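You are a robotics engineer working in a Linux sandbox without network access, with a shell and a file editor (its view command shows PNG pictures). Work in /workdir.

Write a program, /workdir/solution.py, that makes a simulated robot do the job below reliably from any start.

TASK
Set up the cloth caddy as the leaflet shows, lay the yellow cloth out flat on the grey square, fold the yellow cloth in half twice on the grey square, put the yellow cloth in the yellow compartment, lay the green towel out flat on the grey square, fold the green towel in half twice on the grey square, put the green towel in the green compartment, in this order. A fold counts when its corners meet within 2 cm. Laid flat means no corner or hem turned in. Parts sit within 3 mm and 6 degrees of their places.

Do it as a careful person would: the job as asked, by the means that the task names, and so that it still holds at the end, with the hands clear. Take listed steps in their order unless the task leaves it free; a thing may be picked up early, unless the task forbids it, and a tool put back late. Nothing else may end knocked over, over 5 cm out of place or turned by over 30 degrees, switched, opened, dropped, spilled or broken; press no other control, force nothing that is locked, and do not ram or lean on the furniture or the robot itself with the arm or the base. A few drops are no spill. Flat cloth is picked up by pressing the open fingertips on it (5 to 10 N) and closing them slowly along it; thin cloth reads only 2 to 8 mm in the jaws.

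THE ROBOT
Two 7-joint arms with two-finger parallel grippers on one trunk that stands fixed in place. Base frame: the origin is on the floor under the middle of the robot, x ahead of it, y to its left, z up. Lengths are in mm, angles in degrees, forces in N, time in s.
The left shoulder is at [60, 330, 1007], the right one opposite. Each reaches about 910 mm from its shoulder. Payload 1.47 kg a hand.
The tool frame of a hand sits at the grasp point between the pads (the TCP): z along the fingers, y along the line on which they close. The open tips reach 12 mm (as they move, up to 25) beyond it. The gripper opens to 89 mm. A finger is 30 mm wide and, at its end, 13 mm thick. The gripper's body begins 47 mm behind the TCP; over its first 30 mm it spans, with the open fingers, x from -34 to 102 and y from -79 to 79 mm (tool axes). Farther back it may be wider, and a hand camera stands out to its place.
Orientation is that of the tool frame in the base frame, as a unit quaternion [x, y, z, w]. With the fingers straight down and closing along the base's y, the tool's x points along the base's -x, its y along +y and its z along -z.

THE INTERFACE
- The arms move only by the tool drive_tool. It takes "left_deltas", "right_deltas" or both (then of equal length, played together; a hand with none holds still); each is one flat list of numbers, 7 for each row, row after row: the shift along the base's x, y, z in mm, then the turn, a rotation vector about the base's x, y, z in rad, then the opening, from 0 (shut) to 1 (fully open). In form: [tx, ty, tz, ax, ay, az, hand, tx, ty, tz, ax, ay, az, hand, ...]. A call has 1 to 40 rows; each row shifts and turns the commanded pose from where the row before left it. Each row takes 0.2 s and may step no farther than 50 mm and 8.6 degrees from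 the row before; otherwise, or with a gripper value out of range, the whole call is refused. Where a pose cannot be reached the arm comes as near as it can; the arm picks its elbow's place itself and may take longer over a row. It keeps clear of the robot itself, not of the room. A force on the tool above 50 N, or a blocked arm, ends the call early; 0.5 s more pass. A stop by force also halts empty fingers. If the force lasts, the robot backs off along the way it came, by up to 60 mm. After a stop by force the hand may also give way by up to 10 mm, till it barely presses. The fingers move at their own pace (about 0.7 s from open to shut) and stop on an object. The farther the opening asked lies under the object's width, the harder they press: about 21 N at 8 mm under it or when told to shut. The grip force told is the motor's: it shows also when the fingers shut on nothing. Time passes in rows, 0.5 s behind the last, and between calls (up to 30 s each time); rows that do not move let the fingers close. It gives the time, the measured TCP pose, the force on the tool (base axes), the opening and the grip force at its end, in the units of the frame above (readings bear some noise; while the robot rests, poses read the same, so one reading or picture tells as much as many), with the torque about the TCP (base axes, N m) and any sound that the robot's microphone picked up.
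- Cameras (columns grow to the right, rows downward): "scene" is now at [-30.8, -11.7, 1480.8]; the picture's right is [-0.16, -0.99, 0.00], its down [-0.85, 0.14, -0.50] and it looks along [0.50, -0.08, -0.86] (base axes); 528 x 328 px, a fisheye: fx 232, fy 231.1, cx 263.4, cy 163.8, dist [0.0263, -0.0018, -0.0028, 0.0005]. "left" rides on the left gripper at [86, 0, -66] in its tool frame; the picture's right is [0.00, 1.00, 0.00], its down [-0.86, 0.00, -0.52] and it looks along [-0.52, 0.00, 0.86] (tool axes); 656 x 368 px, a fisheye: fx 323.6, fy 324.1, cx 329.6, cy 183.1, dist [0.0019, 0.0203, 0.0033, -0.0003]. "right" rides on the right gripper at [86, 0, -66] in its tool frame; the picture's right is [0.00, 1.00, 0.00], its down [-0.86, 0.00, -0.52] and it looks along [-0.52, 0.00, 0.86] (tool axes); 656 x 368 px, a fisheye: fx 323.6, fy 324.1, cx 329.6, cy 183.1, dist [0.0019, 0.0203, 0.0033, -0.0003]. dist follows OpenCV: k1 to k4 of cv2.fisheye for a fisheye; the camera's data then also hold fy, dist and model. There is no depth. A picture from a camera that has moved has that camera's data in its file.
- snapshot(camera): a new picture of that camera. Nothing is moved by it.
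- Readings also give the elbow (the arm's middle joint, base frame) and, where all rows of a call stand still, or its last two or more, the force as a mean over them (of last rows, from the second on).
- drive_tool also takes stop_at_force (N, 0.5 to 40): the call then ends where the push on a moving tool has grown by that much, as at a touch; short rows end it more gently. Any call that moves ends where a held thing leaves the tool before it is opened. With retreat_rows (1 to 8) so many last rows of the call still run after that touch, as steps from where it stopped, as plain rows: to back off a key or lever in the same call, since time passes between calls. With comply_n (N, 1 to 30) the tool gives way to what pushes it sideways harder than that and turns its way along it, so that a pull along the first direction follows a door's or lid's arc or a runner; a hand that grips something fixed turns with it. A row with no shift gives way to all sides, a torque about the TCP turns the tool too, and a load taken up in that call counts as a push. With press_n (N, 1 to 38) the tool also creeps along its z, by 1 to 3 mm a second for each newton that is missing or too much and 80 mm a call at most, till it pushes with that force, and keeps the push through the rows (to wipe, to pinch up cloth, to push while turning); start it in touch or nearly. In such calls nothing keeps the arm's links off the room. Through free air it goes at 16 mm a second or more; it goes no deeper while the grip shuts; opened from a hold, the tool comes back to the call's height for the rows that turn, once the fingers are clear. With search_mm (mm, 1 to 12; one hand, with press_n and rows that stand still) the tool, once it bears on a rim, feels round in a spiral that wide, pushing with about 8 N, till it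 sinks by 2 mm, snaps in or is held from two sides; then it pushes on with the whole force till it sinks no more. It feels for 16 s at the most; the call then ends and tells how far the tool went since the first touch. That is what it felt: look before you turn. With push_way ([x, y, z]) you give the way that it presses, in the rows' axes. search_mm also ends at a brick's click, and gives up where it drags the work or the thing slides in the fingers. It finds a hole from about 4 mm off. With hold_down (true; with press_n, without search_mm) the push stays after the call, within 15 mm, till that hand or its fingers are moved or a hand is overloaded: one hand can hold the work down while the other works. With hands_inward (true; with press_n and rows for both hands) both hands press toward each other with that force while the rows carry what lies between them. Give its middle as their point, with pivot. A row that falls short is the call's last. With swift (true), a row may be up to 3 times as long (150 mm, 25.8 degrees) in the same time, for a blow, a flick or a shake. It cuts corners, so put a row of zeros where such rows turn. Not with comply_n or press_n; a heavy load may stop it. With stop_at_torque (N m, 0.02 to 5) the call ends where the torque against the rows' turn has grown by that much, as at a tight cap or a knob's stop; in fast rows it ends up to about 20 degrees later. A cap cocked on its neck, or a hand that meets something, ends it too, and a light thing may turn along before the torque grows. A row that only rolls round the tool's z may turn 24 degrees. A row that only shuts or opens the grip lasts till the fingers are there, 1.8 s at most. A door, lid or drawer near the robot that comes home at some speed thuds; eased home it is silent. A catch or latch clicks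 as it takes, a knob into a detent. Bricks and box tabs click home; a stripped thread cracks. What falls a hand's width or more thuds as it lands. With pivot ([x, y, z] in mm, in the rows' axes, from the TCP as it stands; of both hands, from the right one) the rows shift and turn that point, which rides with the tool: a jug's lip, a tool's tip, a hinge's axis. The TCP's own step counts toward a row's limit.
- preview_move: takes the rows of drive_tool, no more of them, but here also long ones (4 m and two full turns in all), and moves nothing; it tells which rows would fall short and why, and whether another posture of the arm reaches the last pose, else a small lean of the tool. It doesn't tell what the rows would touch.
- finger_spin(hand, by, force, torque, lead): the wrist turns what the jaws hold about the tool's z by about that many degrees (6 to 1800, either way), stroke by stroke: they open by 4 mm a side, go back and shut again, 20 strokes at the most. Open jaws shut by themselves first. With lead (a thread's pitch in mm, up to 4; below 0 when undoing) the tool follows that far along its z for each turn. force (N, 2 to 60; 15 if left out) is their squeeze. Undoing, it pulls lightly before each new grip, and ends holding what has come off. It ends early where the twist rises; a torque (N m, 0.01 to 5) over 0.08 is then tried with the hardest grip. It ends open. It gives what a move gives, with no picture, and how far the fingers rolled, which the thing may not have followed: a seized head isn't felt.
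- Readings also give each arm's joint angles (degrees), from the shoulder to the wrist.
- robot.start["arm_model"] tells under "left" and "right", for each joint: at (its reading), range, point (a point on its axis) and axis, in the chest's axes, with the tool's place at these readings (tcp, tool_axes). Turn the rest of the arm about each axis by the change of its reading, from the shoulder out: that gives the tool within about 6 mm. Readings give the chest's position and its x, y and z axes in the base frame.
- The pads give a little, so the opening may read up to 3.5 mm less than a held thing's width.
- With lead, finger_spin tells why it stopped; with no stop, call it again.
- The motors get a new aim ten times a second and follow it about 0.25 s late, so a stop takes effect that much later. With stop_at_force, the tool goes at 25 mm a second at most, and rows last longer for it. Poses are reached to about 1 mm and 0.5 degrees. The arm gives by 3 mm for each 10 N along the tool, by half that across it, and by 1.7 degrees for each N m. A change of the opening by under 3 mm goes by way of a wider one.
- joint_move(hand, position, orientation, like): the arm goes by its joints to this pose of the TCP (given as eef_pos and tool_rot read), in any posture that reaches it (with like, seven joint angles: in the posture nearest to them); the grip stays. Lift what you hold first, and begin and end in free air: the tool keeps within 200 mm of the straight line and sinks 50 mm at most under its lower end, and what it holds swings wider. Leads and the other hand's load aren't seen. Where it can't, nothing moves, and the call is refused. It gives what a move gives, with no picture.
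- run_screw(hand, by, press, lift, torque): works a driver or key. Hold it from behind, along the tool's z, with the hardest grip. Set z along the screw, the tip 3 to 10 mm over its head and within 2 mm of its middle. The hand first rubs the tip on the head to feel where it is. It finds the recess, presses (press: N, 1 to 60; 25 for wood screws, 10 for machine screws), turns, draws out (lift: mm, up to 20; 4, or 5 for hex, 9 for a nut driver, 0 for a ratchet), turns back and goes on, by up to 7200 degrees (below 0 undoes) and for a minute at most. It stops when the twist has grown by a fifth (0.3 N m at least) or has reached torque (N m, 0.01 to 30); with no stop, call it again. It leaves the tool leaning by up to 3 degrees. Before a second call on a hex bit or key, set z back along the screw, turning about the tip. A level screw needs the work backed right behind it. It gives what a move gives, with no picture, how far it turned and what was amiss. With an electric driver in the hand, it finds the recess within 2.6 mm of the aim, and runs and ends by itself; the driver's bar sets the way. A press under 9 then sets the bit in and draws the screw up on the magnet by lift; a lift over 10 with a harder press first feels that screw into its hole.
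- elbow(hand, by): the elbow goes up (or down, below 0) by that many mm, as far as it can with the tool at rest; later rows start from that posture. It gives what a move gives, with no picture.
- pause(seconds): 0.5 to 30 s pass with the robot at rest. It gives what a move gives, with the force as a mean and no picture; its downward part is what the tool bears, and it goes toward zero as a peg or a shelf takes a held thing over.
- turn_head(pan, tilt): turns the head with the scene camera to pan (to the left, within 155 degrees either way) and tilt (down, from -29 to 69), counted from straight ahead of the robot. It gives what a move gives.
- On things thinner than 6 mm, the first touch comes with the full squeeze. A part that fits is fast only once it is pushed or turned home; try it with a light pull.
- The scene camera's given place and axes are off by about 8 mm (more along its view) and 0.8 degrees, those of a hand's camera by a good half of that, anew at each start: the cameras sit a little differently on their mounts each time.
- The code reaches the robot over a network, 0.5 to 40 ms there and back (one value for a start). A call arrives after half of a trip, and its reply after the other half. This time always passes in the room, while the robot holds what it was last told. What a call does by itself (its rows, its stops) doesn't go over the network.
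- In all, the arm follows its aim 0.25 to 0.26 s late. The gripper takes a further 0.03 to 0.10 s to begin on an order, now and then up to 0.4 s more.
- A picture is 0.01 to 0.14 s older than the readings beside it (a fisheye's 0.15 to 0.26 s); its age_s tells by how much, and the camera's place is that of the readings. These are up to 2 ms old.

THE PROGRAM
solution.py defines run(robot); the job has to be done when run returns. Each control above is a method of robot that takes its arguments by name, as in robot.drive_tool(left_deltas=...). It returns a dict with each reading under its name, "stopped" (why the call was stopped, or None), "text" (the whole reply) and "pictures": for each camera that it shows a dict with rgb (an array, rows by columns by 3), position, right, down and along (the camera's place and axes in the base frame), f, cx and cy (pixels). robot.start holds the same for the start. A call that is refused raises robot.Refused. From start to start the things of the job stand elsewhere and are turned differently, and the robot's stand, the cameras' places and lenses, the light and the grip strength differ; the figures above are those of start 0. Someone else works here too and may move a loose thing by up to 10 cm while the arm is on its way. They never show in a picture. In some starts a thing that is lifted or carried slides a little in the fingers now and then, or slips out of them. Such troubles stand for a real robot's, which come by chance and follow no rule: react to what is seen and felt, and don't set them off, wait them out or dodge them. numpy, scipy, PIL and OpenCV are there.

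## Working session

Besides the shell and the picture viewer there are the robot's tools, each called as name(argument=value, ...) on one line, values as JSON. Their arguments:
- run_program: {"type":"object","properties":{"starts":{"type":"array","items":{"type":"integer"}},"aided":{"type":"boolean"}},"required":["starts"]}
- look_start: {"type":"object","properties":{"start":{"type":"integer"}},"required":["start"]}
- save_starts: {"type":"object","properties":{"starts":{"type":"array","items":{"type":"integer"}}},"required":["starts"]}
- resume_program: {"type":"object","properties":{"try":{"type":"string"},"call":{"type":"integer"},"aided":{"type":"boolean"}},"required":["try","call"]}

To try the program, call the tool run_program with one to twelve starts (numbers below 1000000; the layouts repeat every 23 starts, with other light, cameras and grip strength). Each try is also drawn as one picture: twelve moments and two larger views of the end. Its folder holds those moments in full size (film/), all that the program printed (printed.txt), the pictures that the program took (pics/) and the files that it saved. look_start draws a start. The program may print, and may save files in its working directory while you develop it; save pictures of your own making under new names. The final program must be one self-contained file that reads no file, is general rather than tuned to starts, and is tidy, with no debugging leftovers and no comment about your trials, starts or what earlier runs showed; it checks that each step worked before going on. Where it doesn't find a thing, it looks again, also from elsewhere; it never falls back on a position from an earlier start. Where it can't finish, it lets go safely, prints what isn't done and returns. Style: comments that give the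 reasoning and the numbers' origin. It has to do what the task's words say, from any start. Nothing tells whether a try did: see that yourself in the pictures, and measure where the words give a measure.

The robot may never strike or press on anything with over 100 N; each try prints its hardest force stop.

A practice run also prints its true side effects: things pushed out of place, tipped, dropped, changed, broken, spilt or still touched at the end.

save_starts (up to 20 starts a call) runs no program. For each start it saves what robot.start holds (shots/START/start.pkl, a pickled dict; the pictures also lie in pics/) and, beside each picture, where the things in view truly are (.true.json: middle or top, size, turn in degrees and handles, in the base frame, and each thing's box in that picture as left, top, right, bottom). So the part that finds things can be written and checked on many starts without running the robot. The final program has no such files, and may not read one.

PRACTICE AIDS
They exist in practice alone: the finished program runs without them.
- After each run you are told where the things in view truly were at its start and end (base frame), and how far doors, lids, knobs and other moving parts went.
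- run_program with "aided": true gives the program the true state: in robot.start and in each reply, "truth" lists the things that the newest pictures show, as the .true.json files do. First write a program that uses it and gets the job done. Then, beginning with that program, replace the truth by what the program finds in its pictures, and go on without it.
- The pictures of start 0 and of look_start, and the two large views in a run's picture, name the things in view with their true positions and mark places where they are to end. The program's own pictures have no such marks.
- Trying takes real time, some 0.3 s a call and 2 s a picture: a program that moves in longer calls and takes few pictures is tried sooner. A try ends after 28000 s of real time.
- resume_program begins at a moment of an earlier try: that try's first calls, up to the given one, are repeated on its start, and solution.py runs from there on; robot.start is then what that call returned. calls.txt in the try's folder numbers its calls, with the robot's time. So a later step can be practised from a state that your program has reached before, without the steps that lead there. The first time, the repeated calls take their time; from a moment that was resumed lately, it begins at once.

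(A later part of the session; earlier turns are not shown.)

```bash
cd /workdir/src; cat p1_motion.py p2_vision.py
```

```text
"""Sets up the cloth caddy, then flattens, folds twice and stows the yellow cloth and the green towel.

Lengths are in mm, angles in degrees, forces in N. Places are in the base frame, except that heights
are counted from the table top. "Near" and "far" are along x, as the robot sees them.
"""
from dataclasses import dataclass
from itertools import permutations

import cv2
import numpy as np
from scipy import ndimage as ndi
from scipy.optimize import least_squares
from scipy.spatial.transform import Rotation as Rot
import pickle  #D
LOG = open('log.txt', 'a')  #D
def log(*a): print(*[np.round(x, 1).tolist() if isinstance(x, np.ndarray) else round(float(x), 2) if isinstance(x, (float, np.floating)) else x for x in a], file=LOG, flush=True)  #D

L, R = 'left', 'right'
BOTH = (L, R)
SIDE = {L: 1, R: -1}
OTHER = {L: R, R: L}

# From the robot's description.
SHOULDER = {L: (60, 330), R: (60, -330)}
FULL_OPENING = 89
TIP = 24.4                  # the shut fingertips reach this far beyond the TCP, pressed lightly
CAMERA = (86, 0, -66)       # the hand camera's place in the tool frame
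CAMERA_LEAN = 29            # with the tool leaning so, the camera looks about straight down
# From its joint axes: the wrist lies this far behind the TCP, and at table height it can be
# this far from the shoulder with a little to spare.
WRIST, WRIST_REACH = 290, 706
DESK_HEIGHT = 740           # a standard desk; only the first guess, the survey feels the real height


class Failed(Exception):
    """A step could not be done, even after trying again."""


# ---------------------------------------------------------------- geometry

def vec(*numbers):
    return np.array(numbers, float)


UP = vec(0, 0, 1)


def norm(v):
    return np.linalg.norm(v, axis=-1)


def unit(v):
    return v / (norm(v) + 1e-12)


def at(p, z):
    """The point above p at height z."""
    return vec(p[0], p[1], z)


def heading(angle):
    return vec(np.cos(np.radians(angle)), np.sin(np.radians(angle)))


def bearing(v):
    return float(np.degrees(np.arctan2(v[1], v[0])))


def wrap(angle, period=360):
    return (angle + period / 2) % period - period / 2


def cross(a, b):
    return a[..., 0] * b[..., 1] - a[..., 1] * b[..., 0]


def azimuth(hand, p):
    return bearing(p[:2] - SHOULDER[hand])


def radius(hand, p):
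    return float(norm(p[:2] - SHOULDER[hand]))


def attitude(yaw, lean=0.0, way=0.0):
    """A hand's attitude as three numbers that can be added and interpolated.

    The fingers point down and close across the bearing yaw, toward which the camera looks; then
    they are swung out by lean toward the bearing way. The yaw is never wrapped, since the wrist's
    stop must not be crossed: it lies where the camera looks straight away from the shoulder.
    """
    return np.r_[yaw, lean * heading(way)]


def easy_yaw(hand, p, yaw, period=360):
    """The equal of yaw that keeps the wrist nearest the middle of its range at p."""
    middle = 180 + azimuth(hand, p)
    return middle + wrap(yaw - middle, period)


def rotation(a):
    return (Rot.from_rotvec(np.radians([a[2], -a[1], 0])) * Rot.from_euler('z', a[0], degrees=True)
            * Rot.from_quat([0, 1, 0, 0]))


def attitude_of(rot, near_yaw):
    fingers = rot.apply(UP)
    a = attitude(0, np.degrees(np.arccos(np.clip(-fingers[2], -1, 1))), bearing(fingers))
    a[0] = near_yaw + wrap(-bearing((rotation(a).inv() * rot).apply([1, 0, 0])) - near_yaw)
    return a


def tips_at(p, a):
    """The pose (TCP, attitude) that puts the end of the fingers at p."""
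    return p - TIP * rotation(a).apply(UP), a


def camera_over(p, height, yaw=180, more_lean=0):
    """The pose (TCP, attitude) from which the hand camera looks down on p."""
    a = attitude(yaw, CAMERA_LEAN + more_lean, yaw + 180)
    return at(p, height) - rotation(a).apply(CAMERA), a


def swung(pose, pivot, axis, angle):
    """The pose (TCP, attitude) turned by angle about an axis through pivot."""
    turn = Rot.from_rotvec(np.radians(angle) * axis)
    return pivot + turn.apply(pose[0] - pivot), attitude_of(turn * rotation(pose[1]), pose[1][0])


def lean_to_reach(hand, p, way):
    """The least lean toward way that brings the wrist within reach for fingers at p."""
    for lean in range(0, 33, 2):
        if radius(hand, p[:2] - WRIST * np.sin(np.radians(lean)) * heading(way)) < WRIST_REACH:
            return lean
    return 90


# A waiting hand hangs in front of its shoulder, clear of the table and of the other arm.
PARK = {L: (vec(430, 400, 260), attitude(190)), R: (vec(430, -400, 260), attitude(170))}


# ---------------------------------------------------------------- motion

class Arms:
    """Turns waypoints into rows for drive_tool and keeps each hand's aim: p, a and jaw (in mm)."""

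    def __init__(self, robot):
        self.robot, self.last = robot, robot.start
        self.level = DESK_HEIGHT
        self.mount = {camera: np.zeros(6) for camera in (L, R, 'scene')}
        self.p, self.a, self.jaw = {}, {}, {}
        self.calls = self.shots = 0  #D
        for hand in BOTH:
            # The last joint tells how far the wrist is wound up.
            wound = SIDE[hand] * self.last[hand + '_joint angles'][6]
            self.a[hand] = attitude(180 + azimuth(hand, self.place(hand)) + wound)
            self.jaw[hand] = FULL_OPENING
            self.sync(hand)

    def place(self, hand):
        return np.array(self.last[hand + '_eef_pos']) - self.level * UP

    def turned(self, hand):
        return Rot.from_quat(self.last[hand + '_tool_rot'])

    def opening(self, hand):
        return self.last[hand + '_opening']

    def holds(self, hand):
        """Empty jaws read 0; the thinnest thing here, one layer of cloth, reads 2."""
        return self.jaw[hand] == 0 and self.opening(hand) > 0.8

    def sync(self, hand):
        self.p[hand] = self.place(hand)
        self.a[hand] = attitude_of(self.turned(hand), self.a[hand][0])

    def view(self, camera):
        reply = self.robot.snapshot(camera=camera)
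        self.calls += 1; self.shots += 1; self.truth = {t['name']: t for t in reply.get('truth', [])}  #D
        pickle.dump(dict(pic=reply['pictures'][camera], level=self.level, mount=self.mount[camera], truth=self.truth, last={k: v for k, v in self.last.items() if k not in ('pictures', 'truth')}), open(f'snap_{self.shots:03d}_{camera}.pkl', 'wb'))  #D
        return View(reply['pictures'][camera], self.level, self.mount[camera])

    def rows(self, rows, **options):
        """Plays {hand: rows}. True if they ran to their end and the hands arrived."""
        for first in range(0, len(next(iter(rows.values()))), 40):
            deltas = {hand + '_deltas': np.ravel(rows[hand][first:first + 40]).astype(float).tolist() for hand in rows}
            self.last = self.robot.drive_tool(**deltas, **options)
            self.calls += 1  #D
            if 'sound' in self.last['text'].lower() or 'heard' in self.last['text'].lower(): log('   SOUND', [l for l in self.last['text'].split('\n') if 'sound' in l.lower() or 'heard' in l.lower()])  #D
            if self.last['stopped']:
                if 'as much as was asked' not in self.last['stopped']: log('   STOP', self.calls, self.last['stopped'])  #D
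                break
        arrived = not self.last['stopped']
        for hand in rows:
            off = np.degrees((self.turned(hand) * rotation(self.a[hand]).inv()).magnitude())
            short = norm(self.place(hand) - self.p[hand]) > 12 or off > 3
            if not getattr(self, 'quiet', 0) and short and not self.last['stopped'] and 'press_n' not in options: log('   SHORT', self.calls, hand, self.p[hand], self.a[hand], self.place(hand), off, self.last[hand + '_joint angles'])  #D
            if short or self.last['stopped'] or 'press_n' in options:
                self.sync(hand)
            arrived &= not short
        return arrived

    def path(self, waypoints, step=48, turn=8.3, wait=0, **options):
        """Goes through waypoints {hand: (p, a, jaw)}; what is None or left out stays as it is.

        step and turn are the most for one row, just under drive_tool's limits; wait adds still rows.
        """
        hands = [hand for hand in BOTH if any(hand in w for w in waypoints)]
        rows = {hand: [] for hand in hands}
        for w in waypoints:
            goal = {}
            for hand in hands:
                given = (*w.get(hand, ()), None, None, None)
                now = (self.p[hand], self.a[hand], self.jaw[hand])
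                goal[hand] = [old if new is None else new for old, new in zip(now, given)]
            n = max(1, *(int(np.ceil(norm(goal[hand][0] - self.p[hand]) / step - 1e-6)) for hand in hands))
            while True:
                turns = {}
                for hand in hands:
                    stages = [rotation(a) for a in np.linspace(self.a[hand], goal[hand][1], n + 1)]
                    turns[hand] = [(b * a.inv()).as_rotvec() for a, b in zip(stages, stages[1:])]
                most = np.degrees(norm(np.array(list(turns.values()))).max())
                if most <= turn:
                    break
                n = max(n + 1, int(n * most / turn))
            for hand in hands:
                p, a, jaw = goal[hand]
                rows[hand] += [[*(p - self.p[hand]) / n, *t, jaw / FULL_OPENING] for t in turns[hand]]
                self.p[hand], self.a[hand], self.jaw[hand] = p, a, jaw
        for hand in hands:
            rows[hand] += [[0] * 6 + [self.jaw[hand] / FULL_OPENING]] * wait
        return self.rows(rows, **options)

    def move(self, hand, p=None, a=None, jaw=None, **options):
        return self.path([{hand: (p, a, jaw)}], **options)

    def rise(self, hands, by, **options):
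        return self.path([{hand: (self.p[hand] + by * UP,) for hand in hands}], **options)

    def lift_off(self, hands, by, force):
        """Rises from a push. The outstretched arm gives by up to 0.9 mm a newton, so its aim is read anew."""
        self.quiet = 1  #D
        self.rise(hands, by + 0.9 * force, wait=1)
        self.quiet = 0  #D
        for hand in hands:
            self.sync(hand)

    def grip(self, hands, jaw):
        self.path([{hand: (None, None, jaw) for hand in hands}])

    def settle(self, hand, p, a, jaw=None):
        """Goes to a pose and takes out what the arm missed it by, down to its steps of about 1 mm."""
        arrived = self.move(hand, p, a, jaw, wait=2)
        for _ in range(3):
            if not arrived or norm(self.place(hand) - p) < 1:
                break
            self.sync(hand)
            arrived = self.move(hand, p, a, wait=1)
        return arrived

    def press(self, hand, force, rows=4, **options):
        still = [0] * 6 + [self.jaw[hand] / FULL_OPENING]
        self.rows({hand: [still] * rows}, press_n=force, push_way=[0, 0, -1], **options)

    def feel(self, hand, p, a, force):
        """Presses the shut fingertips on what should be at p and returns the height found."""
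        self.move(hand, *tips_at(p + 50 * UP, a), 0, wait=1)
        if self.move(hand, *tips_at(p + 12 * UP, a), stop_at_force=5):
            self.move(hand, *tips_at(p - 7 * UP, a), step=2.5, stop_at_force=3)
        if self.last['stopped']:
            self.press(hand, force)
        height = (self.place(hand) + TIP * self.turned(hand).apply(UP))[2]
        log('   feel', p, height, self.last[hand + '_ft_force'])  #D
        self.lift_off([hand], 30, force)
        return height

    def look(self, hand, p, height, yaw=180, more_lean=0):
        """A hand's picture of p from above; the still rows outlast the picture's lag of 0.26 s."""
        jaw = 0 if self.holds(hand) else FULL_OPENING
        self.path([{hand: (*camera_over(p, height, yaw, more_lean), jaw), OTHER[hand]: PARK[OTHER[hand]]}], wait=3)
        return self.view(hand)

    def untwist(self, hand):
        """Long turns can leave the elbow swung aside, where the arm soon runs out of reach."""
        joints = self.last[hand + '_joint angles']
        if abs(joints[2]) > 50 or abs(joints[4]) > 75:
            plain = [azimuth(hand, self.p[hand]), 10, 0, 100, 0, 60, 0]
            try:
                self.last = self.robot.joint_move(hand=hand, position=(self.p[hand] + self.level * UP).tolist(),
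                                                  orientation=rotation(self.a[hand]).as_quat().tolist(), like=plain)
            except self.robot.Refused:
                log('   untwist refused', hand, joints)  #D
                return
            self.calls += 1; log('   untwist', hand, joints, self.last[hand + '_joint angles'])  #D
            self.sync(hand)


# ---------------------------------------------------------------- pictures

class View:
    """A picture with its fisheye camera; mount corrects the camera's place (mm) and axes (degrees)."""

    def __init__(self, picture, level, mount):
        self.picture, self.rgb = picture, np.asarray(picture['rgb'])
        axes = Rot.from_matrix(np.array([picture['right'], picture['down'], picture['along']], float).T)
        self.eye = np.array(picture['position']) - level * UP + axes.apply(mount[:3])
        self.axes = (axes * Rot.from_rotvec(np.radians(mount[3:]))).as_matrix()
        self.focal, self.centre = vec(picture['f'], picture['fy']), vec(picture['cx'], picture['cy'])

    def bend(self, angle):
        return angle * np.polyval([*self.picture['dist'][::-1], 1], angle * angle)

    def project(self, points):
        q = (points - self.eye) @ self.axes
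        r = norm(q[..., :2]) + 1e-9
        angle = np.minimum(np.arctan2(r, q[..., 2]), 1.7)   # the lens model holds only in front
        return q[..., :2] * (self.bend(angle) / r)[..., None] * self.focal + self.centre

    def ray(self, pixels):
        d = (pixels - self.centre) / self.focal
        angle = r = norm(d) + 1e-9
        for _ in range(6):
            angle = angle - (self.bend(angle) - r)
        return np.concatenate([d * (np.sin(angle) / r)[..., None], np.cos(angle)[..., None]], -1) @ self.axes.T

    def onto(self, pixels, z):
        """Where the pixels' rays meet the height z, as x and y."""
        d = self.ray(pixels)
        return (self.eye + d * ((z - self.eye[2]) / d[..., 2])[..., None])[..., :2]

    def shows(self, pixels):
        return np.all((pixels > 4) & (pixels < np.array(self.rgb.shape[1::-1]) - 5), -1)

    def sample(self, image, xy, z):
        pixels = self.project(np.dstack([xy, np.full(xy.shape[:2], z)])).astype(np.float32)
        return cv2.remap(image, pixels[..., 0], pixels[..., 1], cv2.INTER_LINEAR)

    def plan(self, image, grid, z):
        """The image as seen straight from above, true to scale for things at height z."""
        return self.sample(image, grid.points, z)

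    def whiteness(self):
        """Brightness, less twice the colour: high for the square and the caddy."""
        rgb = self.rgb.astype(np.float32)
        return np.maximum(2 * rgb.min(-1) - rgb.max(-1), 0)

    def paleness(self):
        """Warm brightness where there is little colour: 12 to 35 % more on the cream divider than on the square or the caddy."""
        rgb = self.rgb.astype(np.float32)
        return (2 * rgb[..., 0] - rgb[..., 2]) * np.clip(5 * rgb.min(-1) / (rgb.max(-1) + 1) - 2.5, 0, 1)

    def chroma(self, colour):
        """Mixes in proportion across an edge, so it places edges well; but it varies with the light."""
        r, g, b = np.moveaxis(self.rgb.astype(np.float32), -1, 0)
        return (r + g) / 2 - b if colour == 'yellow' else g - (r + b) / 2

    def colourness(self, colour):
        """About 1 on the colour and 0 off it, in light or shade: ratios, scaled by the cloths' own."""
        r, g, b = np.moveaxis(cv2.GaussianBlur(self.rgb, (0, 0), 0.7).astype(np.float32), -1, 0)
        if colour == 'yellow':
            return np.where((g > 0.62 * r) & (r > 0.95 * g), (np.minimum(r, 1.2 * g) - b) / (r + 12), 0) / 0.8
        return (g - np.maximum(r, 0.9 * b)) / (g + 10) / 0.42

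    def edge(self, image, starts, z, way, reach):
        """The pixels where the image falls most steeply along way, within reach of each start."""
        t = np.arange(-reach, reach + 0.1, 0.25)
        profiles = self.sample(image, starts[:, None] + t[:, None] * way, z)
        fall = -ndi.gaussian_filter1d(profiles, 3, axis=1, order=1, mode='nearest')
        k, each = np.clip(fall.argmax(1), 1, len(t) - 2), np.arange(len(starts))
        before, peak, after = fall[each, k - 1], fall[each, k], fall[each, k + 1]
        shift = t[k] + 0.125 * (before - after) / np.minimum(before - 2 * peak + after, -1e-6)
        pixels = self.project(np.c_[starts + shift[:, None] * way, np.full(len(starts), z)])
        peak *= self.shows(pixels) & (np.abs(shift) < reach - 1)
        return pixels[peak > 0.55 * max(np.percentile(peak, 90), 2 * np.median(np.abs(fall)))]


class Grid:
    """The places of a plan's pixels: up is +x, left is +y."""

    def __init__(self, centre, half, mm=1.0):
        self.centre, self.mm = centre[:2], mm
        self.half = np.round(np.broadcast_to(half, 2) / mm).astype(int)
        rows, columns = np.indices(2 * self.half + 1)
        self.points = self.xy(np.dstack([columns, rows]))

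    def xy(self, pixels):
        return self.centre - (pixels[..., ::-1] - self.half) * self.mm

    def blobs(self, mask, least, most=np.inf):
        """The mask's connected parts with an area (mm2) in that range, each as a mask."""
        labels, _ = ndi.label(mask)
        areas = np.bincount(labels.ravel()) * self.mm ** 2
        return [labels == k for k in range(1, len(areas)) if least < areas[k] < most]

    def middle(self, mask):
        return self.points[mask].mean(0)


def oblong(points):
    """The smallest rectangle round the points: its middle, length, width and bearing."""
    middle, (a, b), angle = cv2.minAreaRect(points.astype(np.float32))
    return vec(*middle), max(a, b), min(a, b), angle + 90 * (b > a)


# ---------------------------------------------------------------- the square, and the cameras' mounts

SQUARE = 175    # half the grey square's side, as measured in the pictures


def spot_square(view, near, reach):
    """The middle of the square: the place that is bright just inside all four sides, dark outside."""
    grid = Grid(near, np.add(reach, SQUARE + 30), 2.5)
    plan = np.log(view.plan(view.whiteness(), grid, 0) + 10)
    # A cloth may lie on an edge, and the caddy's floors are close to one: what is coloured has no say.
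    weight = 0.001 + (view.plan(np.maximum(view.colourness('yellow'), view.colourness('green')), grid, 0) < 0.3)
    slack = view.eye[2] / 40    # an uncalibrated camera's errors grow with its distance
    inner, outer, band = (int(mm / grid.mm) for mm in (SQUARE - slack, SQUARE + slack, 1.6 * SQUARE))
    contrasts = []
    for axis in (0, 1):
        size = np.roll((4, band), axis)
        bands = ndi.uniform_filter(plan * weight, size) / ndi.uniform_filter(weight, size)
        contrasts += [np.roll(bands, way * inner, axis) - np.roll(bands, way * outer, axis) for way in (1, -1)]
    score = np.min(contrasts, 0) + np.mean(contrasts, 0)
    score[np.any(np.abs(grid.points - near) > reach, -1)] = 0
    return grid.points.reshape(-1, 2)[score.argmax()] if score.max() > 0.6 else None


def fit_mounts(pictures, centre, level):
    """Finds the hand cameras' mounting errors, such that all pictures show one and the same square.

    The unknowns: the square's x, y, turn and half side, then six for each camera.
    """
    def view(x, hand, picture):
        return View(picture, level, x[4:10] if hand == L else x[10:])

    def misses(x):
        out = [(view(x, hand, picture).onto(pixels, 0) - x[:2]) @ heading(x[2] + side) - x[3]
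               for hand, picture, side, pixels in seen]
        # A weak pull toward no error, at about three times the errors that the description gives.
        return np.r_[np.concatenate(out), x[4:] / np.tile([12, 12, 12, 1.5, 1.5, 1.5], 2)]

    x = np.r_[centre, 0, SQUARE, np.zeros(12)]
    for reach in (22, 6, 3):
        seen = []
        for hand, picture in pictures:
            v = view(x, hand, picture)
            for side in (0, 90, 180, 270):
                out, along = heading(x[2] + side), heading(x[2] + side + 90)
                starts = x[:2] + out * x[3] + np.linspace(-160, 160, 33)[:, None] * along
                seen.append((hand, picture, side, v.edge(v.whiteness(), starts, 0, out, reach)))
        fit = least_squares(misses, x, loss='cauchy', f_scale=reach / 6, x_scale='jac')
        x = fit.x
    log('mounts', np.round(x, 2).tolist(), np.median(np.abs(fit.fun)), len(fit.fun))  #D
    # Some 200 points are found on a free side; with a side missing, the fit would be of something else.
    fewest = min(sum(len(pixels) for _, _, s, pixels in seen if s == side) for side in (0, 90, 180, 270))
    log('fewest', fewest)  #D
    return x if fewest > 60 and np.median(np.abs(fit.fun)) < 0.8 else None


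def scene_views(arms):
    """Pictures of the whole table with the hands out of the way, the head turned anew for each."""
    arms.path([PARK], wait=2)
    yield arms.view('scene')
    for pan in (0, -25, 25):
        arms.robot.turn_head(pan=pan, tilt=55)
        arms.robot.pause(seconds=0.5)
        yield arms.view('scene')


def survey(arms):
    """Finds the square and the table's height, and calibrates the hand cameras on the square."""
    for scene in scene_views(arms):
        square = spot_square(scene, vec(600, 0), (250, 450))
        if square is not None:
            square = spot_square(arms.look(L, square, 440), square, 65)
        if square is None:
            continue
        arms.path([PARK])
        arms.level += arms.feel(R, at(square - (60, 60), 0), attitude(200), 4)
        log('level', arms.level)  #D
        for hand in BOTH:
            arms.sync(hand)
        # High and low, slanted and turned both ways: so each error shows differently.
        poses = ((-140, 115, 140, 0, 0), (-40, 60, 330, 65, -22), (110, 140, 230, 0, -22), (0, 0, 440, 0, 0), (-60, 90, 330, -80, -10))
        pictures = [(hand, arms.look(hand, square + (x, SIDE[hand] * y), z, 180 + SIDE[hand] * turn, lean).picture)
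                    for hand in (R, L) for x, y, z, turn, lean in poses[hand == L:]]
        x = fit_mounts(pictures, square, arms.level)
        if x is not None:
            arms.mount.update({L: x[4:10], R: x[10:]})
            return x[:2]
    raise Failed('the grey square was not found')
```

```bash
cd /workdir/src; cat p4_cloth.py | head -330
```

```text
# ---------------------------------------------------------------- the cloths in pictures

CLOTH = 275                                 # the side of either cloth, measured in the pictures
THICK = {'yellow': 2.3, 'green': 4.5}       # what one layer reads when pinched, that is doubled and squeezed
PINCH = {'yellow': 46, 'green': 54}         # the least opening that gathers a safe ridge; the towel is stiffer
# For a scoop of two and of four layers: their height under a fingertip, the opening and the push.
SCOOP = {'yellow': {2: (3.2, 47, 15), 4: (2.9, 47, 15)}, 'green': {2: (7.2, 46, 9), 4: (9.5, 59, 23)}}
HAND_WIDTH = 160                            # across the open fingers' linkage
SEAM = 0.04                                 # a hem or fold on the cloth shows as a step in brightness of 4 % a mm
SLANT = 50                                  # the bearing across the cloth when it is folded once


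def outline_of(mask, grid):
    """Points 1 mm apart round the mask, counterclockwise."""
    line = max(cv2.findContours(mask.astype(np.uint8), cv2.RETR_EXTERNAL, cv2.CHAIN_APPROX_NONE)[0], key=cv2.contourArea)
    points = grid.xy(line[:, 0])
    if cross(points, np.roll(points, -1, 0)).sum() < 0:
        points = points[::-1]
    points = ndi.gaussian_filter1d(points, 1.0, axis=0, mode='wrap')
    points = np.vstack([points, points[:1]])
    run = np.r_[0, np.cumsum(norm(np.diff(points, axis=0)))]
    return np.stack([np.interp(np.arange(run[-1]), run, xy) for xy in points.T], 1)


def line_through(points):
    """A point on the best line, its direction from the first point on, and the scatter about it."""
    middle = points.mean(0)
    _, spread, axes = np.linalg.svd(points - middle, full_matrices=False)
    return middle, axes[0] * np.sign(axes[0] @ (points[-1] - points[0])), spread[1] / np.sqrt(len(points))


@dataclass
class Corner:
    tip: np.ndarray
    inward: np.ndarray
    index: int          # along the outline
    doubt: float        # about 2 for a true corner of the cloth, 8 for a mere bulge
    angle: float = 0


def corners_of(outline, leg=26):
    """Where the outline bends sharply. A true corner is square and pointed and has straight legs."""
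    before, after = np.roll(outline, 10, 0) - outline, np.roll(outline, -10, 0) - outline
    bend = 180 - np.degrees(np.arctan2(cross(after, before), (before * after).sum(1))) % 360
    corners = []
    for i in np.flatnonzero((bend > 40) & (bend == ndi.maximum_filter1d(bend, 17, mode='wrap'))):
        (p, d, rough), (q, e, rough_too) = (line_through(outline.take(i + way * np.arange(4, leg), 0, mode='wrap')) for way in (-1, 1))
        angle = (bearing(d) - bearing(e)) % 360
        if 25 < angle < 150:
            tip = p + d * cross(q - p, e) / cross(d, e)
            blunt = norm(outline - tip).min()
            corners.append(Corner(tip, unit(d + e), i, abs(angle - 90) / 15 + blunt / 1.2 + max(rough, rough_too) / 0.4, angle))
    return corners


def brightness_steps(view, grid, z):
    """By what part of itself the brightness changes in a mm."""
    light = np.log(cv2.GaussianBlur(view.plan(view.rgb[..., 1], grid, z).astype(np.float32), (0, 0), 1.2) + 8)
    return np.hypot(ndi.sobel(light, 0), ndi.sobel(light, 1)) / 8


class Shape:
    """What a picture from above shows of a cloth whose edges lie at height z."""

    def __init__(self, view, grid, mask, z):
        self.outline = outline_of(mask, grid)
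        self.centre, self.cover = grid.middle(mask), mask.sum() / CLOTH ** 2
        # The outermost points: far left, far right, near right and near left.
        self.turn = wrap(oblong(self.outline)[3], 90)
        self.quad = np.array([self.outline[np.argmax(self.outline @ heading(self.turn + way))] for way in (45, -45, -135, 135)])
        self.sides = norm(self.quad - np.roll(self.quad, -1, 0))
        self.fill = mask.sum() / cv2.contourArea(self.quad.astype(np.float32))
        steps = brightness_steps(view, grid, z) * ndi.binary_erosion(mask, iterations=5)
        self.seams, self.depths = grid.points[steps > SEAM], ndi.distance_transform_edt(mask)[steps > SEAM]
        self.corners = corners_of(self.outline)
        for corner in self.corners:
            near = norm(grid.points - corner.tip - 22 * corner.inward) < 26
            corner.doubt += abs(corner.angle - 90) / 15 + np.clip((np.sort(steps[near])[-40] - 0.018) * 60, 0, 2.5)
        for p in cv2.approxPolyDP(cv2.convexHull(self.outline.astype(np.float32)), 7, True)[:, 0]:
            if all(norm(corner.tip - p) > 30 for corner in self.corners):
                self.corners.append(self.bulge(np.argmin(norm(self.outline - p))))
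        self.image, self.grid, self.mask = view.plan(view.rgb, grid, z), grid, mask  #D

    def bulge(self, i):
        along = self.outline[(i + 18) % len(self.outline)] - self.outline[i - 18]
        return Corner(self.outline[i], unit(vec(-along[1], along[0])), i, 8)

    def edge(self, p, way):
        """Where the line from p along way leaves the cloth."""
        near = np.abs(cross(self.outline - p, way)) < 1.5
        return p + way * ((self.outline[near] - p) @ way).max()

    def side(self, way):
        """The middle of the edge that faces about the bearing way, and the bearing that it truly faces."""
        ends = [self.outline[np.argmax(self.outline @ heading(way + turn))] for turn in (-45, 45)]
        way += wrap(bearing(ends[1] - ends[0]) - 90 - way)
        return self.edge(np.mean(ends, 0), heading(way)), way

    def blunt(self):
        """The outermost points that are no true corners."""
        return [p for p in self.quad if not any(norm(corner.tip - p) < 10 and 60 < corner.angle < 108 for corner in self.corners)]

    def flat(self):
        """A corner turned in leaves a blunt one, and a hem turned in takes 4 % or more of the area."""
        return not self.blunt() and self.cover > 0.965 and 0.96 < self.fill < 1.06 and self.sides.min() > 0.93 * CLOTH and len(self.seams) < 400

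    def save(self, tag, marks={}):  #D
        im = self.image[..., ::-1].copy(); px = lambda p: tuple(int(x) for x in ((self.grid.centre - p[:2]) / self.grid.mm + self.grid.half)[::-1])  #D
        for p in self.outline[::4]: im[px(p)[::-1]] = (255, 0, 0)  #D
        for c in self.corners: cv2.circle(im, px(c.tip), 3, (0, 0, 255), 1); cv2.putText(im, '%.1f/%d' % (c.doubt, c.angle), (px(c.tip)[0] + 6, px(c.tip)[1] - 6), 0, 0.42, (255, 255, 255), 1)  #D
        for h, p in marks.items(): cv2.putText(im, h[0].upper(), (px(p)[0] - 5, px(p)[1] + 5), 0, 0.6, (255, 0, 255), 2)  #D
        self.tag = tag; cv2.imwrite(f'top{tag}.png', im)  #D


# ---------------------------------------------------------------- handling a cloth

def leaning_to_reach(hand, p, yaw):
    """Beyond 695 from the shoulder, each degree of lean gains some 4 mm."""
    return attitude(yaw, np.clip((radius(hand, p) - 695) / 4, 0, 40), azimuth(hand, p))


def within_wrist(hand, p, yaw):
    middle = 180 + azimuth(hand, p)
    return np.clip(yaw, middle - 165, middle + 165)


def clearance(places):
    """How far each hand's place is from the other's arm, seen from above."""
    gaps = []
    for hand in BOTH:
        arm, other = places[hand][:2] - SHOULDER[hand], places[OTHER[hand]][:2] - SHOULDER[hand]
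        gaps.append(norm(other - arm * np.clip(other @ arm / (arm @ arm), 0, 1)))
    return min(gaps)


def squaring(corners):
    """The side of the square (+1 far, -1 near) for the hem between two corners, and each hand's turn to lay it there.

    The hem stays on the side of the cloth where it is now, so that no hand turns far.
    """
    hem = corners[L].tip - corners[R].tip
    way, turn = 1 if cross(corners[L].inward + corners[R].inward, hem) < 0 else -1, wrap(90 - bearing(hem))
    return way, {hand: turn + np.clip(wrap(bearing(vec(-way, -SIDE[hand])) - bearing(corner.inward) - turn), -50, 50)
                 for hand, corner in corners.items()}


def wishes_for(corners):
    """The ridges are best gathered along the hems that are to hang down."""
    way, twists = squaring(corners)
    return {hand: dict(ridge=-SIDE[hand] * way * 45, twist=twists[hand]) for hand in BOTH}


class Cloth:
    """One cloth on its way from its heap to its compartment."""

    def __init__(self, arms, colour, square, caddy):
        self.arms, self.colour, self.square, self.caddy = arms, colour, square, caddy
        self.jaw, self.thick = PINCH[colour], THICK[colour]
        self.place = None           # where it should be now
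        self.shunned = vec(0, 0)    # points to the side whose corners are the worse ones to take, longer the worse
        self.gripped = {}           # the bearing of each held corner's middle line, counted from the hand's yaw
        self.turn_over = False      # whether the next spread is to lay it on its other face
        self.doubled = False        # whether its corners are likely to lie on one another
        self.tag = ''; self.cap = 1e9  #D

    # -- looking

    def shown(self, view, grid, z):
        """Where its colour shows, leaving out the caddy, whose floor has the same."""
        return (view.plan(view.colourness(self.colour), grid, z) > 0.5) & ~self.caddy.covers(grid.points, 5)

    def patches(self, view, grid, z):
        """The patches of its colour on the table, largest first, without the leaflet that stands behind the square."""
        found = grid.blobs(self.shown(view, grid, z), 3000, 1.3 * CLOTH ** 2)
        return sorted((blob for blob in found if np.all(np.abs(grid.middle(blob) - self.square) < (270, 700))), key=lambda blob: -blob.sum())

    def view_of(self, p, height):
        # From a little nearer than p, so that the open fingers hide nothing of a flat cloth.
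        hand = min(BOTH, key=lambda hand: radius(hand, p))
        short = max(0, radius(hand, p) - 680)
        view = self.arms.look(hand, p - (25, 0) - short * heading(azimuth(hand, p)), height, 180, np.degrees(short / height))
        for hand in BOTH:
            self.arms.untwist(hand)
        return view

    def look(self, layers=1):
        def guesses():
            if self.place is not None:
                yield self.place
            for scene in scene_views(self.arms):
                grid = Grid(self.square, (330, 750), 3)
                yield from (grid.middle(blob) for blob in self.patches(scene, grid, 15)[:3])

        z = self.thick * (layers - 0.5)
        for guess in guesses():
            for _ in range(3):
                view, grid = self.view_of(guess, 410 if layers < 4 else 330), Grid(guess, 270)
                found = self.patches(view, grid, z)
                shape = Shape(view, grid, ndi.binary_fill_holes(found[0]), z) if found else None
                if shape and norm(shape.centre - guess) < 70:
                    self.place = shape.centre
                    shape.save(f'{self.arms.shots:03d}{self.tag}'); log('look', shape.tag, 't', self.arms.last['time'], 'cover', shape.cover, 'centre', shape.centre, 'sides', shape.sides, 'fill', shape.fill, 'seams', len(shape.seams), 'oblong', vec(*oblong(shape.outline)[1:]))  #D
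                    return shape
                if self.unhook():
                    guess = self.place
                elif shape:
                    guess = shape.centre
                else:
                    break
        raise Failed(f'the {self.colour} cloth was not found on the table')

    def unmoved(self, shape):
        """Whether the right hand, now close above the cloth, still sees it within 8 of its outline."""
        view, grid = self.arms.view(R), Grid(self.arms.p[R], 130, 2)

        def area(outline):
            pixels = ((grid.centre - outline) / grid.mm + grid.half)[:, ::-1].astype(np.int32)
            return cv2.fillPoly(np.zeros(grid.points.shape[:2], np.uint8), [cv2.convexHull(pixels)], 1)

        # A crease stands up to 30 high, and from so near it seems to lie farther out.
        raised = view.eye[:2] + (shape.outline - view.eye[:2]) * view.eye[2] / (view.eye[2] - 30)
        white = view.plan(view.whiteness(), grid, 0)
        bare = white > 0.5 * np.percentile(white, 98)
        wrong = (self.shown(view, grid, 0) & ~ndi.binary_dilation(area(np.vstack([shape.outline, raised])), iterations=4)
                 | bare & ndi.binary_erosion(area(shape.outline), iterations=6))
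        log('  unmoved', wrong.sum())  #D
        return wrong.sum() * grid.mm ** 2 < 400

    def within_reach(self, hand, corner):
        """A finger beside the pinch takes 40 of room; leaning, the hand gets 775 from its shoulder."""
        p = corner.tip + 32 * corner.inward
        return radius(hand, p) < 775 and not self.caddy.covers(p, 42)

    def on_square(self, shape, tips=0):
        return np.abs(shape.outline - self.square).max() < SQUARE + tips

    # -- pinching and letting go

    def pinch(self, poses, jaw, heap=9, force=7):
        """Presses the open fingers on the cloth at {hand: (p, a)}, closes them slowly and lifts a little."""
        arms = self.arms

        def at_height(z):
            # A leaning finger, 30 wide, touches with its corner first.
            return {hand: (*tips_at(at(p, z + 15 * np.sin(np.radians(norm(a[1:])))), a), jaw) for hand, (p, a) in poses.items()}

        arms.path([at_height(90), at_height(heap)])
        arms.path([at_height(-10)], stop_at_force=3)
        arms.jaw.update(dict.fromkeys(poses, 0))
        widths = (*[jaw] * 3 * (len(poses) - 1), *np.arange(jaw - 9, 8, -11.5), 0, 0)
        arms.rows(dict.fromkeys(poses, [[0] * 6 + [width / FULL_OPENING] for width in widths]), press_n=force, push_way=[0, 0, -1])
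        stopped = arms.last['stopped']
        o = [arms.opening(hand) for hand in poses]; z = [arms.place(hand)[2] for hand in poses]; f = [arms.last[hand + '_ft_force'][2] for hand in poses]  #D
        arms.lift_off(poses, 10, force)
        log('  pinch', *poses, jaw, 'z', np.array(z), np.array([arms.place(hand)[2] for hand in poses]), 'f', f, 'open', o, [arms.opening(hand) for hand in poses])  #D
        return not stopped and all(arms.holds(hand) for hand in poses)

    def corner_pose(self, hand, corner, jaw, ridge=0, twist=0):
        """Where and how to pinch a corner, with both fingers just inside its two hems.

        ridge is the wanted angle of the gathered ridge to the corner's middle line, and twist the
        turn that the hand is to make afterwards. They give way to the arm's reach and the wrist's stop.
        """
        inward, choices = bearing(corner.inward), []
        for angle in range(-45, 46, 15):
            p = corner.tip + sum(heading(inward + k) * max(16, 3 + (jaw / 2 + 6) * abs(np.sin(np.radians(angle - k)))) for k in (-45, 45))
            if not corner.angle:
                p = corner.tip + 36 * corner.inward
            out = azimuth(hand, p) + wrap(inward + angle - azimuth(hand, p), 180)
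            lean = lean_to_reach(hand, p, out)      # only along the ridge, or one finger would not touch
            for flip in (0, 180):
                wound = wrap(inward + angle + flip - azimuth(hand, p) - 180)
                now, later = abs(wound), abs(wound + twist)
                cost = abs(angle - ridge) / 15 + lean / 5 + max(now, later) / 200 + max(0, now - 150) / 3 + max(0, later - 150) / 8
                choices.append((cost, p, attitude(azimuth(hand, p) + 180 + np.clip(wound, -168, 168), min(lean, 32), out)))
        return min(choices, key=lambda choice: choice[0])[1:]

    def hover(self, p, a, jaw):
        return (*tips_at(at(p, 90), a), jaw)

    def seen_again(self, hand, corner, within):
        """The corner as the hand's camera now shows it, since it may have moved; None if it is gone."""
        view, grid = self.arms.view(hand), Grid(corner.tip, within + 40)
        mask = self.shown(view, grid, 2)
        if mask.sum() < 500:
            return None
        same = [c for c in corners_of(outline_of(mask, grid), 22) if norm(c.tip - corner.tip) < within and c.inward @ corner.inward > 0.6]
        if same and corner.angle:
            return min(same, key=lambda c: norm(c.tip - corner.tip) + 4 * c.doubt)
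        return corner if mask[norm(grid.points - corner.tip - 32 * corner.inward) < 5].any() else None

    def take_corner(self, hand, corner, within=45, **wishes):
        """Looks at the corner once more and pinches it, with a wider opening after a miss.

        Of corners that lie on one another, a light pinch gathers only the top one.
        """
        tries = [(self.jaw + more, 7) for more in (0, 5, 10)]
        for jaw, force in [(self.jaw - 4, 2.5), *tries] if self.doubled else tries:
            self.arms.move(hand, *self.hover(*self.corner_pose(hand, corner, jaw, **wishes), jaw), wait=1)
            corner = self.seen_again(hand, corner, within)
            if corner is None:
                break
            pose = self.corner_pose(hand, corner, jaw, **wishes)
            # The other hand may have dragged this corner after it.
            if self.arms.holds(OTHER[hand]) and clearance({**self.arms.p, hand: pose[0]}) < HAND_WIDTH - 8:
                log('  crowded', clearance({**self.arms.p, hand: pose[0]}))  #D
                break
            if self.pinch({hand: pose}, jaw, force=force):
                self.gripped[hand] = bearing(corner.inward) - self.arms.a[hand][0]
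                return True
        return False

    def held(self, hand):
        """The corner that a hand holds, moved and turned along with it."""
        inward = heading(self.arms.a[hand][0] + self.gripped.get(hand, 90))
        return Corner(self.arms.p[hand][:2] - 32 * inward, inward, 0, 0)

    def let_go(self, hands):
        self.arms.grip(hands, 40)
        self.arms.path([{hand: (at(self.arms.p[hand], max(self.arms.p[hand][2], 150)),) for hand in hands}])

    def unpinch(self, shifts, jaw):
        """The pinch run backwards, which smooths the ridge out again, while each hand moves by its shift."""
        arms = self.arms
        rows = {hand: [[0] * 7] * 5 + [[*shift / 4, 0, 0, 0, 0, width / FULL_OPENING]
                                       for width in np.linspace(max(arms.opening(hand) + 6, 14), jaw, 4)]
                for hand, shift in shifts.items()}
        arms.jaw.update(dict.fromkeys(shifts, jaw))
```

```bash
cd /workdir/src; cat p4_cloth.py | tail -n +331
```

```text
        arms.rows(rows, press_n=4, push_way=[0, 0, -1])
        arms.lift_off(shifts, 110, 4)

    def trail(self, hand, end=180):
        """Lifts the cloth clear and lays it down in a trail across the square, which brings out corners.

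        True if the hand still holds it. The corner's middle line is turned along the trail, so that it fans out.
        """
        arms, sign = self.arms, np.sign(end)
        yaw = arms.a[hand][0] - 90 * sign - bearing(self.held(hand).inward)
        yaw = 180 - SIDE[hand] * 35 + np.clip(wrap(yaw - 180 + SIDE[hand] * 35), -125, 125)

        def pose(y, z, lean, way):
            # The fingers lean away from their shoulder, for reach.
            return {hand: (at(self.square + (-45, sign * y), z), attitude(yaw, lean, -SIDE[hand] * way))}

        first = at(0.7 * arms.p[hand][:2] + 0.3 * (self.square - (45, 0)), 300)
        arms.path([{hand: (first, attitude((arms.a[hand][0] + yaw) / 2, 20, azimuth(hand, first)))},
                   pose(-60, 390, 30, 70), pose(-135, 385, 40, 70)])
        self.place = self.square + (-45, 30 * sign)
        if not arms.holds(hand):
            return False
        arms.path([pose(-80, 320, 40, 70), pose(10, 215, 30, 80), pose(115, 80, 30, 80), pose(abs(end), 45, 25, 90)], step=45)
        return arms.holds(hand)

    def unhook(self):
        """A cloth that is not where it was let go may hang on a finger's pad. If so, the other hand pulls it off."""
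        arms = self.arms
        arms.grip(BOTH, 0)
        hand = next((hand for hand in BOTH if arms.holds(hand)), None)
        log('  unhook', hand, arms.opening(L), arms.opening(R))  #D
        if hand is None:
            return False
        other, spot, self.gripped = OTHER[hand], self.square - (45, 60 * SIDE[hand]), {hand: 90 * SIDE[hand]}
        arms.path([{other: PARK[other]}])
        if self.trail(hand, 115 * SIDE[hand]):
            arms.move(other, *camera_over(spot, 410), FULL_OPENING, wait=3)
            grid = Grid(spot, 110, 3)
            clear = np.abs(grid.points[..., 1] - arms.p[hand][1]) > HAND_WIDTH + 10
            depth = ndi.distance_transform_edt(self.shown(arms.view(other), grid, 10)) * clear
            p = grid.points.reshape(-1, 2)[depth.argmax()]
            if depth.any() and self.pinch({other: (p, leaning_to_reach(other, p, 180))}, self.jaw, 30):
                arms.grip([hand], 60)
                arms.move(hand, arms.p[hand] + (0, 130 * SIDE[hand], 260), stop_at_force=20)
        self.let_go(BOTH)
        return True

    def put_down(self):
        """Frees both hands after a step that went wrong, without letting the cloth fall."""
        arms = self.arms
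        holding = [hand for hand in BOTH if arms.holds(hand)]
        if holding and arms.p[holding[0]][2] > 100:
            spare = OTHER[holding[0]]
            arms.path([{spare: (None, None, 54)}, {spare: PARK[spare]}])
            self.trail(holding[0])
        self.let_go(BOTH)

    # -- laying it flat

    def doubt(self, shape, corner):
        side = np.clip((corner.tip - shape.centre) @ unit(self.shunned) / 100, -0.8, 0.8)
        return min(corner.doubt + norm(self.shunned) * side, 8.5)

    def best_pair(self, shape):
        """Two corners, one for each hand, that seem to be the ends of one hem or else of a diagonal; or None."""
        choices = []
        for left, right in permutations(shape.corners, 2):
            corners, apart, way = {L: left, R: right}, norm(left.tip - right.tip), unit(left.tip - right.tip)
            far = max(radius(hand, c.tip + 32 * c.inward) for hand, c in corners.items())
            if not (apart > 105 and way[1] > -0.25 and self.within_reach(L, left) and self.within_reach(R, right)):
                continue
            i, j = sorted((left.index, right.index))
            arcs = shape.outline[i:j], np.vstack([shape.outline[j:], shape.outline[:i]])
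            crooked = min(np.abs(cross(arc - left.tip, way)).max() for arc in arcs)
            between = abs(wrap(bearing(left.inward) - bearing(right.inward)))
            doubts = sorted(self.doubt(shape, corner) for corner in (left, right))
            hem = min(crooked / 9, 3) + abs(between - 90) / 22 + min(shape.cover, 1) * abs(apart - CLOTH) / 18
            cost = (doubts[0] + 0.7 * doubts[1] + (hem if apart < 1.17 * CLOTH else 10.5)
                    + max(0, far - 715) / 25 + 0.7 * (1 - way[1]))
            choices.append((cost, corners))
        cost, corners = min(choices, key=lambda choice: choice[0], default=(np.inf, None))
        return corners if cost < 17 else None

    def take_pair(self, corners):
        """Pinches both corners or, if the right one is in the left hand's way or slips off, another in its stead."""
        arms, wishes = self.arms, wishes_for(corners)
        poses = {hand: self.corner_pose(hand, corners[hand], self.jaw, **wishes[hand]) for hand in BOTH}
        right = poses[R][0]
        crowded = clearance({L: poses[L][0], R: right}) < HAND_WIDTH
        arms.path([{L: self.hover(*poses[L], self.jaw), R: PARK[R] if crowded else self.hover(*poses[R], self.jaw)}])
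        if not self.take_corner(L, corners[L], **wishes[L]):
            return False
        if not crowded and self.take_corner(R, corners[R], **wishes[R]):
            return True
        # The left hand swings its corner round the other one, till there is room for the right.
        arm = arms.p[L][:2] - right
        for part in np.linspace(0, 1, 11):
            to = right + max(0.92 * norm(arm), HAND_WIDTH + 45) * heading(bearing(arm) + part * wrap(90 - bearing(arm)))
            if clearance({L: to, R: right}) > HAND_WIDTH + 40:
                break
        a = leaning_to_reach(L, to, arms.a[L][0] + part * wishes[L]['twist']) + attitude(0, 15, -90)
        arms.path([{R: (at(arms.p[R], max(arms.p[R][2], 200)), None, self.jaw)}])
        arms.move(L, at(to, 60), a, step=25)
        return self.take_partner(7) or self.trail_and_take_partner()

    def take_partner(self, worst):
        """While the left hand holds a corner, the right one looks for the other end of a hem and takes it."""
        arms, left, z = self.arms, self.held(L), self.thick / 2
        spot = self.square + (-25, min(arms.p[L][1] - self.square[1] - 180, 100))
        arms.move(R, *camera_over(spot, 410), FULL_OPENING, wait=3)
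        view, grid = arms.view(R), Grid(spot, 300)
        found = self.patches(view, grid, z)
        if not found:
            return False
        shape = Shape(view, grid, ndi.binary_fill_holes(found[0]), z)

        def cost(corner):
            p = corner.tip + 32 * corner.inward
            if not self.within_reach(R, corner) or clearance({L: arms.p[L], R: p}) < HAND_WIDTH + 3:
                return np.inf
            # The pinch has gathered up some 20 of the hem.
            return (min(corner.doubt, 8) + min(abs(norm(corner.tip - left.tip) - (CLOTH - 20)) / 22, 4.2)
                    + max(0, radius(R, p) - 715) / 25)

        right = min(shape.corners, key=cost)
        shape.save(f'{arms.shots:03d}_p', {L: arms.p[L], R: right.tip + 32 * right.inward}); log('  partner', shape.tag, cost(right), norm(right.tip - left.tip))  #D
        return cost(right) < worst and self.take_corner(R, right, **wishes_for({L: left, R: right})[R])

    def trail_and_take_partner(self):
        self.arms.path([{R: (at(self.arms.p[R], max(self.arms.p[R][2], 150)),)}, {R: PARK[R]}])
        log('  trail')  #D
        return self.trail(L) and self.take_partner(20)

    def take_one(self, hand, shape, cost):
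        """Pinches the point of the outline that costs least and is within reach."""
        corners = shape.corners + [shape.bulge(i) for i in range(0, len(shape.outline), 25)]
        corners = [corner for corner in corners if self.within_reach(hand, corner)]
        if not corners:
            raise Failed(f'the {self.colour} cloth is out of reach')
        # Corners near the table's front edge, which is 40 short of the square's, come last.
        corner = min(corners, key=lambda c: cost(c) + 20 * (c.tip[0] < self.square[0] - 185)
                     + max(0, radius(hand, c.tip + 32 * c.inward) - 755) / 3)
        shape.save(shape.tag, {hand: corner.tip + 32 * corner.inward})  #D
        self.shunned = vec(0, 0)
        self.arms.path([{OTHER[hand]: PARK[OTHER[hand]]}])
        return self.take_corner(hand, corner)

    def pulled_taut(self, waypoint, force=1.5):
        """Parts the hands till the cloth between them is taut, and returns how far they are apart."""
        for hand in BOTH:
            self.arms.sync(hand)
        self.arms.path([waypoint], stop_at_force=force)
        return norm(self.arms.place(L) - self.arms.place(R))

    def spread(self, heaped, again=False):
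        """Hangs the cloth up by the two held corners and lays it on the square. False if it is still in the hands."""
        arms, shunned, self.shunned = self.arms, self.shunned, vec(0, 0)
        way, twists = squaring({hand: self.held(hand) for hand in BOTH})
        yaws = {hand: within_wrist(hand, self.square + (100 * way, 110 * SIDE[hand]), arms.a[hand][0] + twists[hand]) for hand in BOTH}
        width = norm(arms.p[L] - arms.p[R])
        if heaped:
            # Pulled open low over the table first, so that it doesn't hang twisted.
            along, middle = unit((arms.p[L] - arms.p[R])[:2]), (arms.p[L] + arms.p[R])[:2] / 2
            room = 160 - abs(along[0]) * CLOTH / 2
            middle = vec(np.clip(middle[0], self.square[0] - 20 - room, self.square[0] - 20 + room),
                         max(middle[1], self.square[1] - 160 + along[1] * CLOTH / 2))

            def low(width):
                places = {hand: middle + SIDE[hand] * along * width / 2 for hand in BOTH}
                return {hand: (at(p, 75), leaning_to_reach(hand, p, arms.a[hand][0]) + attitude(0, 8, -90 * SIDE[hand]))
                        for hand, p in places.items()}

            arms.path([low(width)])
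            width = self.pulled_taut(low(CLOTH), 2)
            log('  low', width)  #D

        def both(x, z, width, lean, apart, y=0):
            # Leaning apart at the top keeps the wrists clear of each other.
            return {hand: (at(self.square + (x, y + SIDE[hand] * width / 2), z),
                           attitude(yaws[hand], lean, 0) + attitude(0, apart, -90 * SIDE[hand])) for hand in BOTH}

        arms.path([{hand: (arms.p[hand] + 100 * UP,) for hand in BOTH}, both(-25, 340, min(width - 8, CLOTH - 50), 10, 15)])
        width = self.pulled_taut(both(-25, 340, 1.3 * CLOTH, 10, 15)) - 5
        log('  way', way, 'stretched', width, arms.opening(L), arms.opening(R))  #D
        if not (arms.holds(L) and arms.holds(R)) or width > 1.3 * CLOTH - 10:
            return False
        if self.turn_over:
            way, self.turn_over = -way, False
            log('  turned over')  #D
        # The right hand stays within 125 of the square's middle, clear of the caddy.
        end, apart, y = way * (CLOTH / 2 - 14) - 8, np.clip((175 - width) / 3, 0, 15), max(0, width / 2 - 125)

        def before_end(by, z, down=0):
            x = end - way * by
            return both(x, z, width, (1 - down) * max(15, (x + 105) / 9) + down * way * 12, (1 - down) * 12 + down * apart, y)

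        # One swift swing out and back: the lower hem flies outward and lands, and the rest is drawn off it.
        arms.path([before_end(130, CLOTH + 58)], wait=3)
        swing = ((170, CLOTH + 58), (250, CLOTH + 53), (290, CLOTH + 28), (240, CLOTH - 42), (160, CLOTH - 132, 0.4),
                 (95, 68, 0.8), (60, 48, 1), (30, 42, 1), (0, 38, 1))
        arms.path([before_end(*point) for point in swing], step=140, turn=20, swift=True, wait=1)
        # Corners that were just let go are the likeliest to be creased: better take the other two next.
        self.place, self.shunned = self.square, vec(way * (1 + max(way * shunned[0], 0)), 0)
        if apart > 4 or max(arms.p[hand][2] for hand in BOTH) > 52:
            return False
        if way < 0:
            arms.path([both(end - 4, 35, width, 0, 0, y)], step=10)
        if width > 0.95 * CLOTH and not again:
            # These were opposite corners. It lies as a triangle, whose tip is the left corner's neighbour.
            log('  triangle')  #D
            self.doubled = True
            self.unpinch({R: vec(0, 0)}, self.jaw + 2)
            arms.move(L, arms.p[L] + (0, 8, 5), arms.a[L] + attitude(0, 20, -90))
            return self.take_partner(20) and self.spread(False, again=True)
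        self.unpinch({hand: vec(0, 0.3 * SIDE[hand] * self.jaw) for hand in BOTH}, self.jaw + 2)
        return True

    def drag_in(self, shape):
        """Drags the cloth onto the square by one corner, which also draws it out."""
        arms = self.arms
        hand = L if shape.centre[1] > self.square[1] - 130 else R
        if self.take_one(hand, shape, lambda corner: self.doubt(shape, corner) - norm(corner.tip - shape.centre) / 200):
            to = self.square + (-15, 10) + 125 * unit(self.square - (35, 0) - shape.centre)
            yaw = arms.a[hand][0] + np.clip(wrap(bearing(shape.centre - to) - bearing(self.held(hand).inward)), -60, 60)
            a = leaning_to_reach(hand, to, within_wrist(hand, to, yaw))
            arms.path([{hand: (arms.p[hand] + 15 * UP,)}, {hand: (at(to, 45), a)}], step=35)
            self.place = to + 110 * unit(shape.centre - to)
        self.let_go([hand])

    def iron(self, shape, corner):
        """A corner that was pinched double keeps its crease and stands up. It is swept outward and pressed flat."""
        arms, out = self.arms, unit(corner - shape.centre)
        tip = shape.edge(oblong(shape.outline)[0], out)
        hand = min(BOTH, key=lambda hand: radius(hand, tip))
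        a = leaning_to_reach(hand, tip, easy_yaw(hand, tip, bearing(out), 90))

        def closeup(tag):  #D
            way = bearing(out); b = attitude(within_wrist(hand, tip, easy_yaw(hand, tip, way + 90, 180)))  #D
            arms.path([{OTHER[hand]: PARK[OTHER[hand]], hand: (*tips_at(at(tip, 90), b), FULL_OPENING)}, {hand: tips_at(at(tip, 16), b)}], wait=3)  #D
            cv2.imwrite(f'peek{arms.shots:03d}{tag}.png', arms.view(hand).rgb[..., ::-1]); arms.rise([hand], 100)  #D
        closeup('knot')  #D
        arms.path([{hand: self.hover(tip, a, 0), OTHER[hand]: PARK[OTHER[hand]]}])
        # The fingertips pass 3 above the cloth, so that they meet nothing but the flap.
        height = arms.feel(hand, at(tip - 28 * out, 3), a, 3) + 3
        arms.settle(hand, *tips_at(at(tip - 28 * out, height), a))
        arms.move(hand, *tips_at(at(tip + 2 * out, height), a), step=4)
        arms.press(hand, 20, 15)
        arms.lift_off([hand], 100, 20)
        closeup('unknot')  #D

    def astray(self, shape):
        return np.any(np.abs(shape.centre - self.square) > (115, 130))

    def lay_flat(self, shape=None):
        covers = []
        for count in range(25):
            shape = shape or self.look()
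            if shape.flat() and self.on_square(shape):
                self.turn_over = False
                log('FLAT', self.colour, self.arms.last['time'])  #D
                return shape
            if self.arms.last['time'] > self.cap: break  #D
            covers.append(shape.cover)
            if self.astray(shape):
                self.tag = '_d'  #D
                self.drag_in(shape)
            elif len(covers) > 1 and min(covers[-2:]) > 0.94 and len(shape.blunt()) == 1 and len(shape.seams) < 400:
                # A corner that is still turned in after a good spread will not fall open by itself.
                self.tag = '_k'  #D
                self.iron(shape, shape.blunt()[0])
                # If that doesn't help, the flap lies underneath.
                covers, self.turn_over = [0], True
            else:
                # A pack (a quarter of the area) has all its corners in one place, and must hang by one first.
                stuck = shape.cover < 0.29 or len(covers) > 2 and max(covers[-3:]) < 0.66 and covers[-1] < covers[-3] + 0.08
                self.doubled = (self.doubled or stuck) and shape.cover < 0.75
                pair = None if stuck else self.best_pair(shape)
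                self.tag = '_s'  #D
                if pair:
                    shape.save(shape.tag, {h: c.tip + 32 * c.inward for h, c in pair.items()})  #D
                    taken = self.take_pair(pair)
                else:
                    covers = []
                    taken = (self.take_one(L, shape, lambda corner: self.doubt(shape, corner) - norm(corner.tip - shape.centre) / 40)
                             and self.trail_and_take_partner())
                if not (taken and self.spread(shape.cover < 0.7)):
                    self.tag = '_x'  #D
                    self.put_down()
            shape = None
        raise Failed(f'the {self.colour} cloth could not be laid flat')
```

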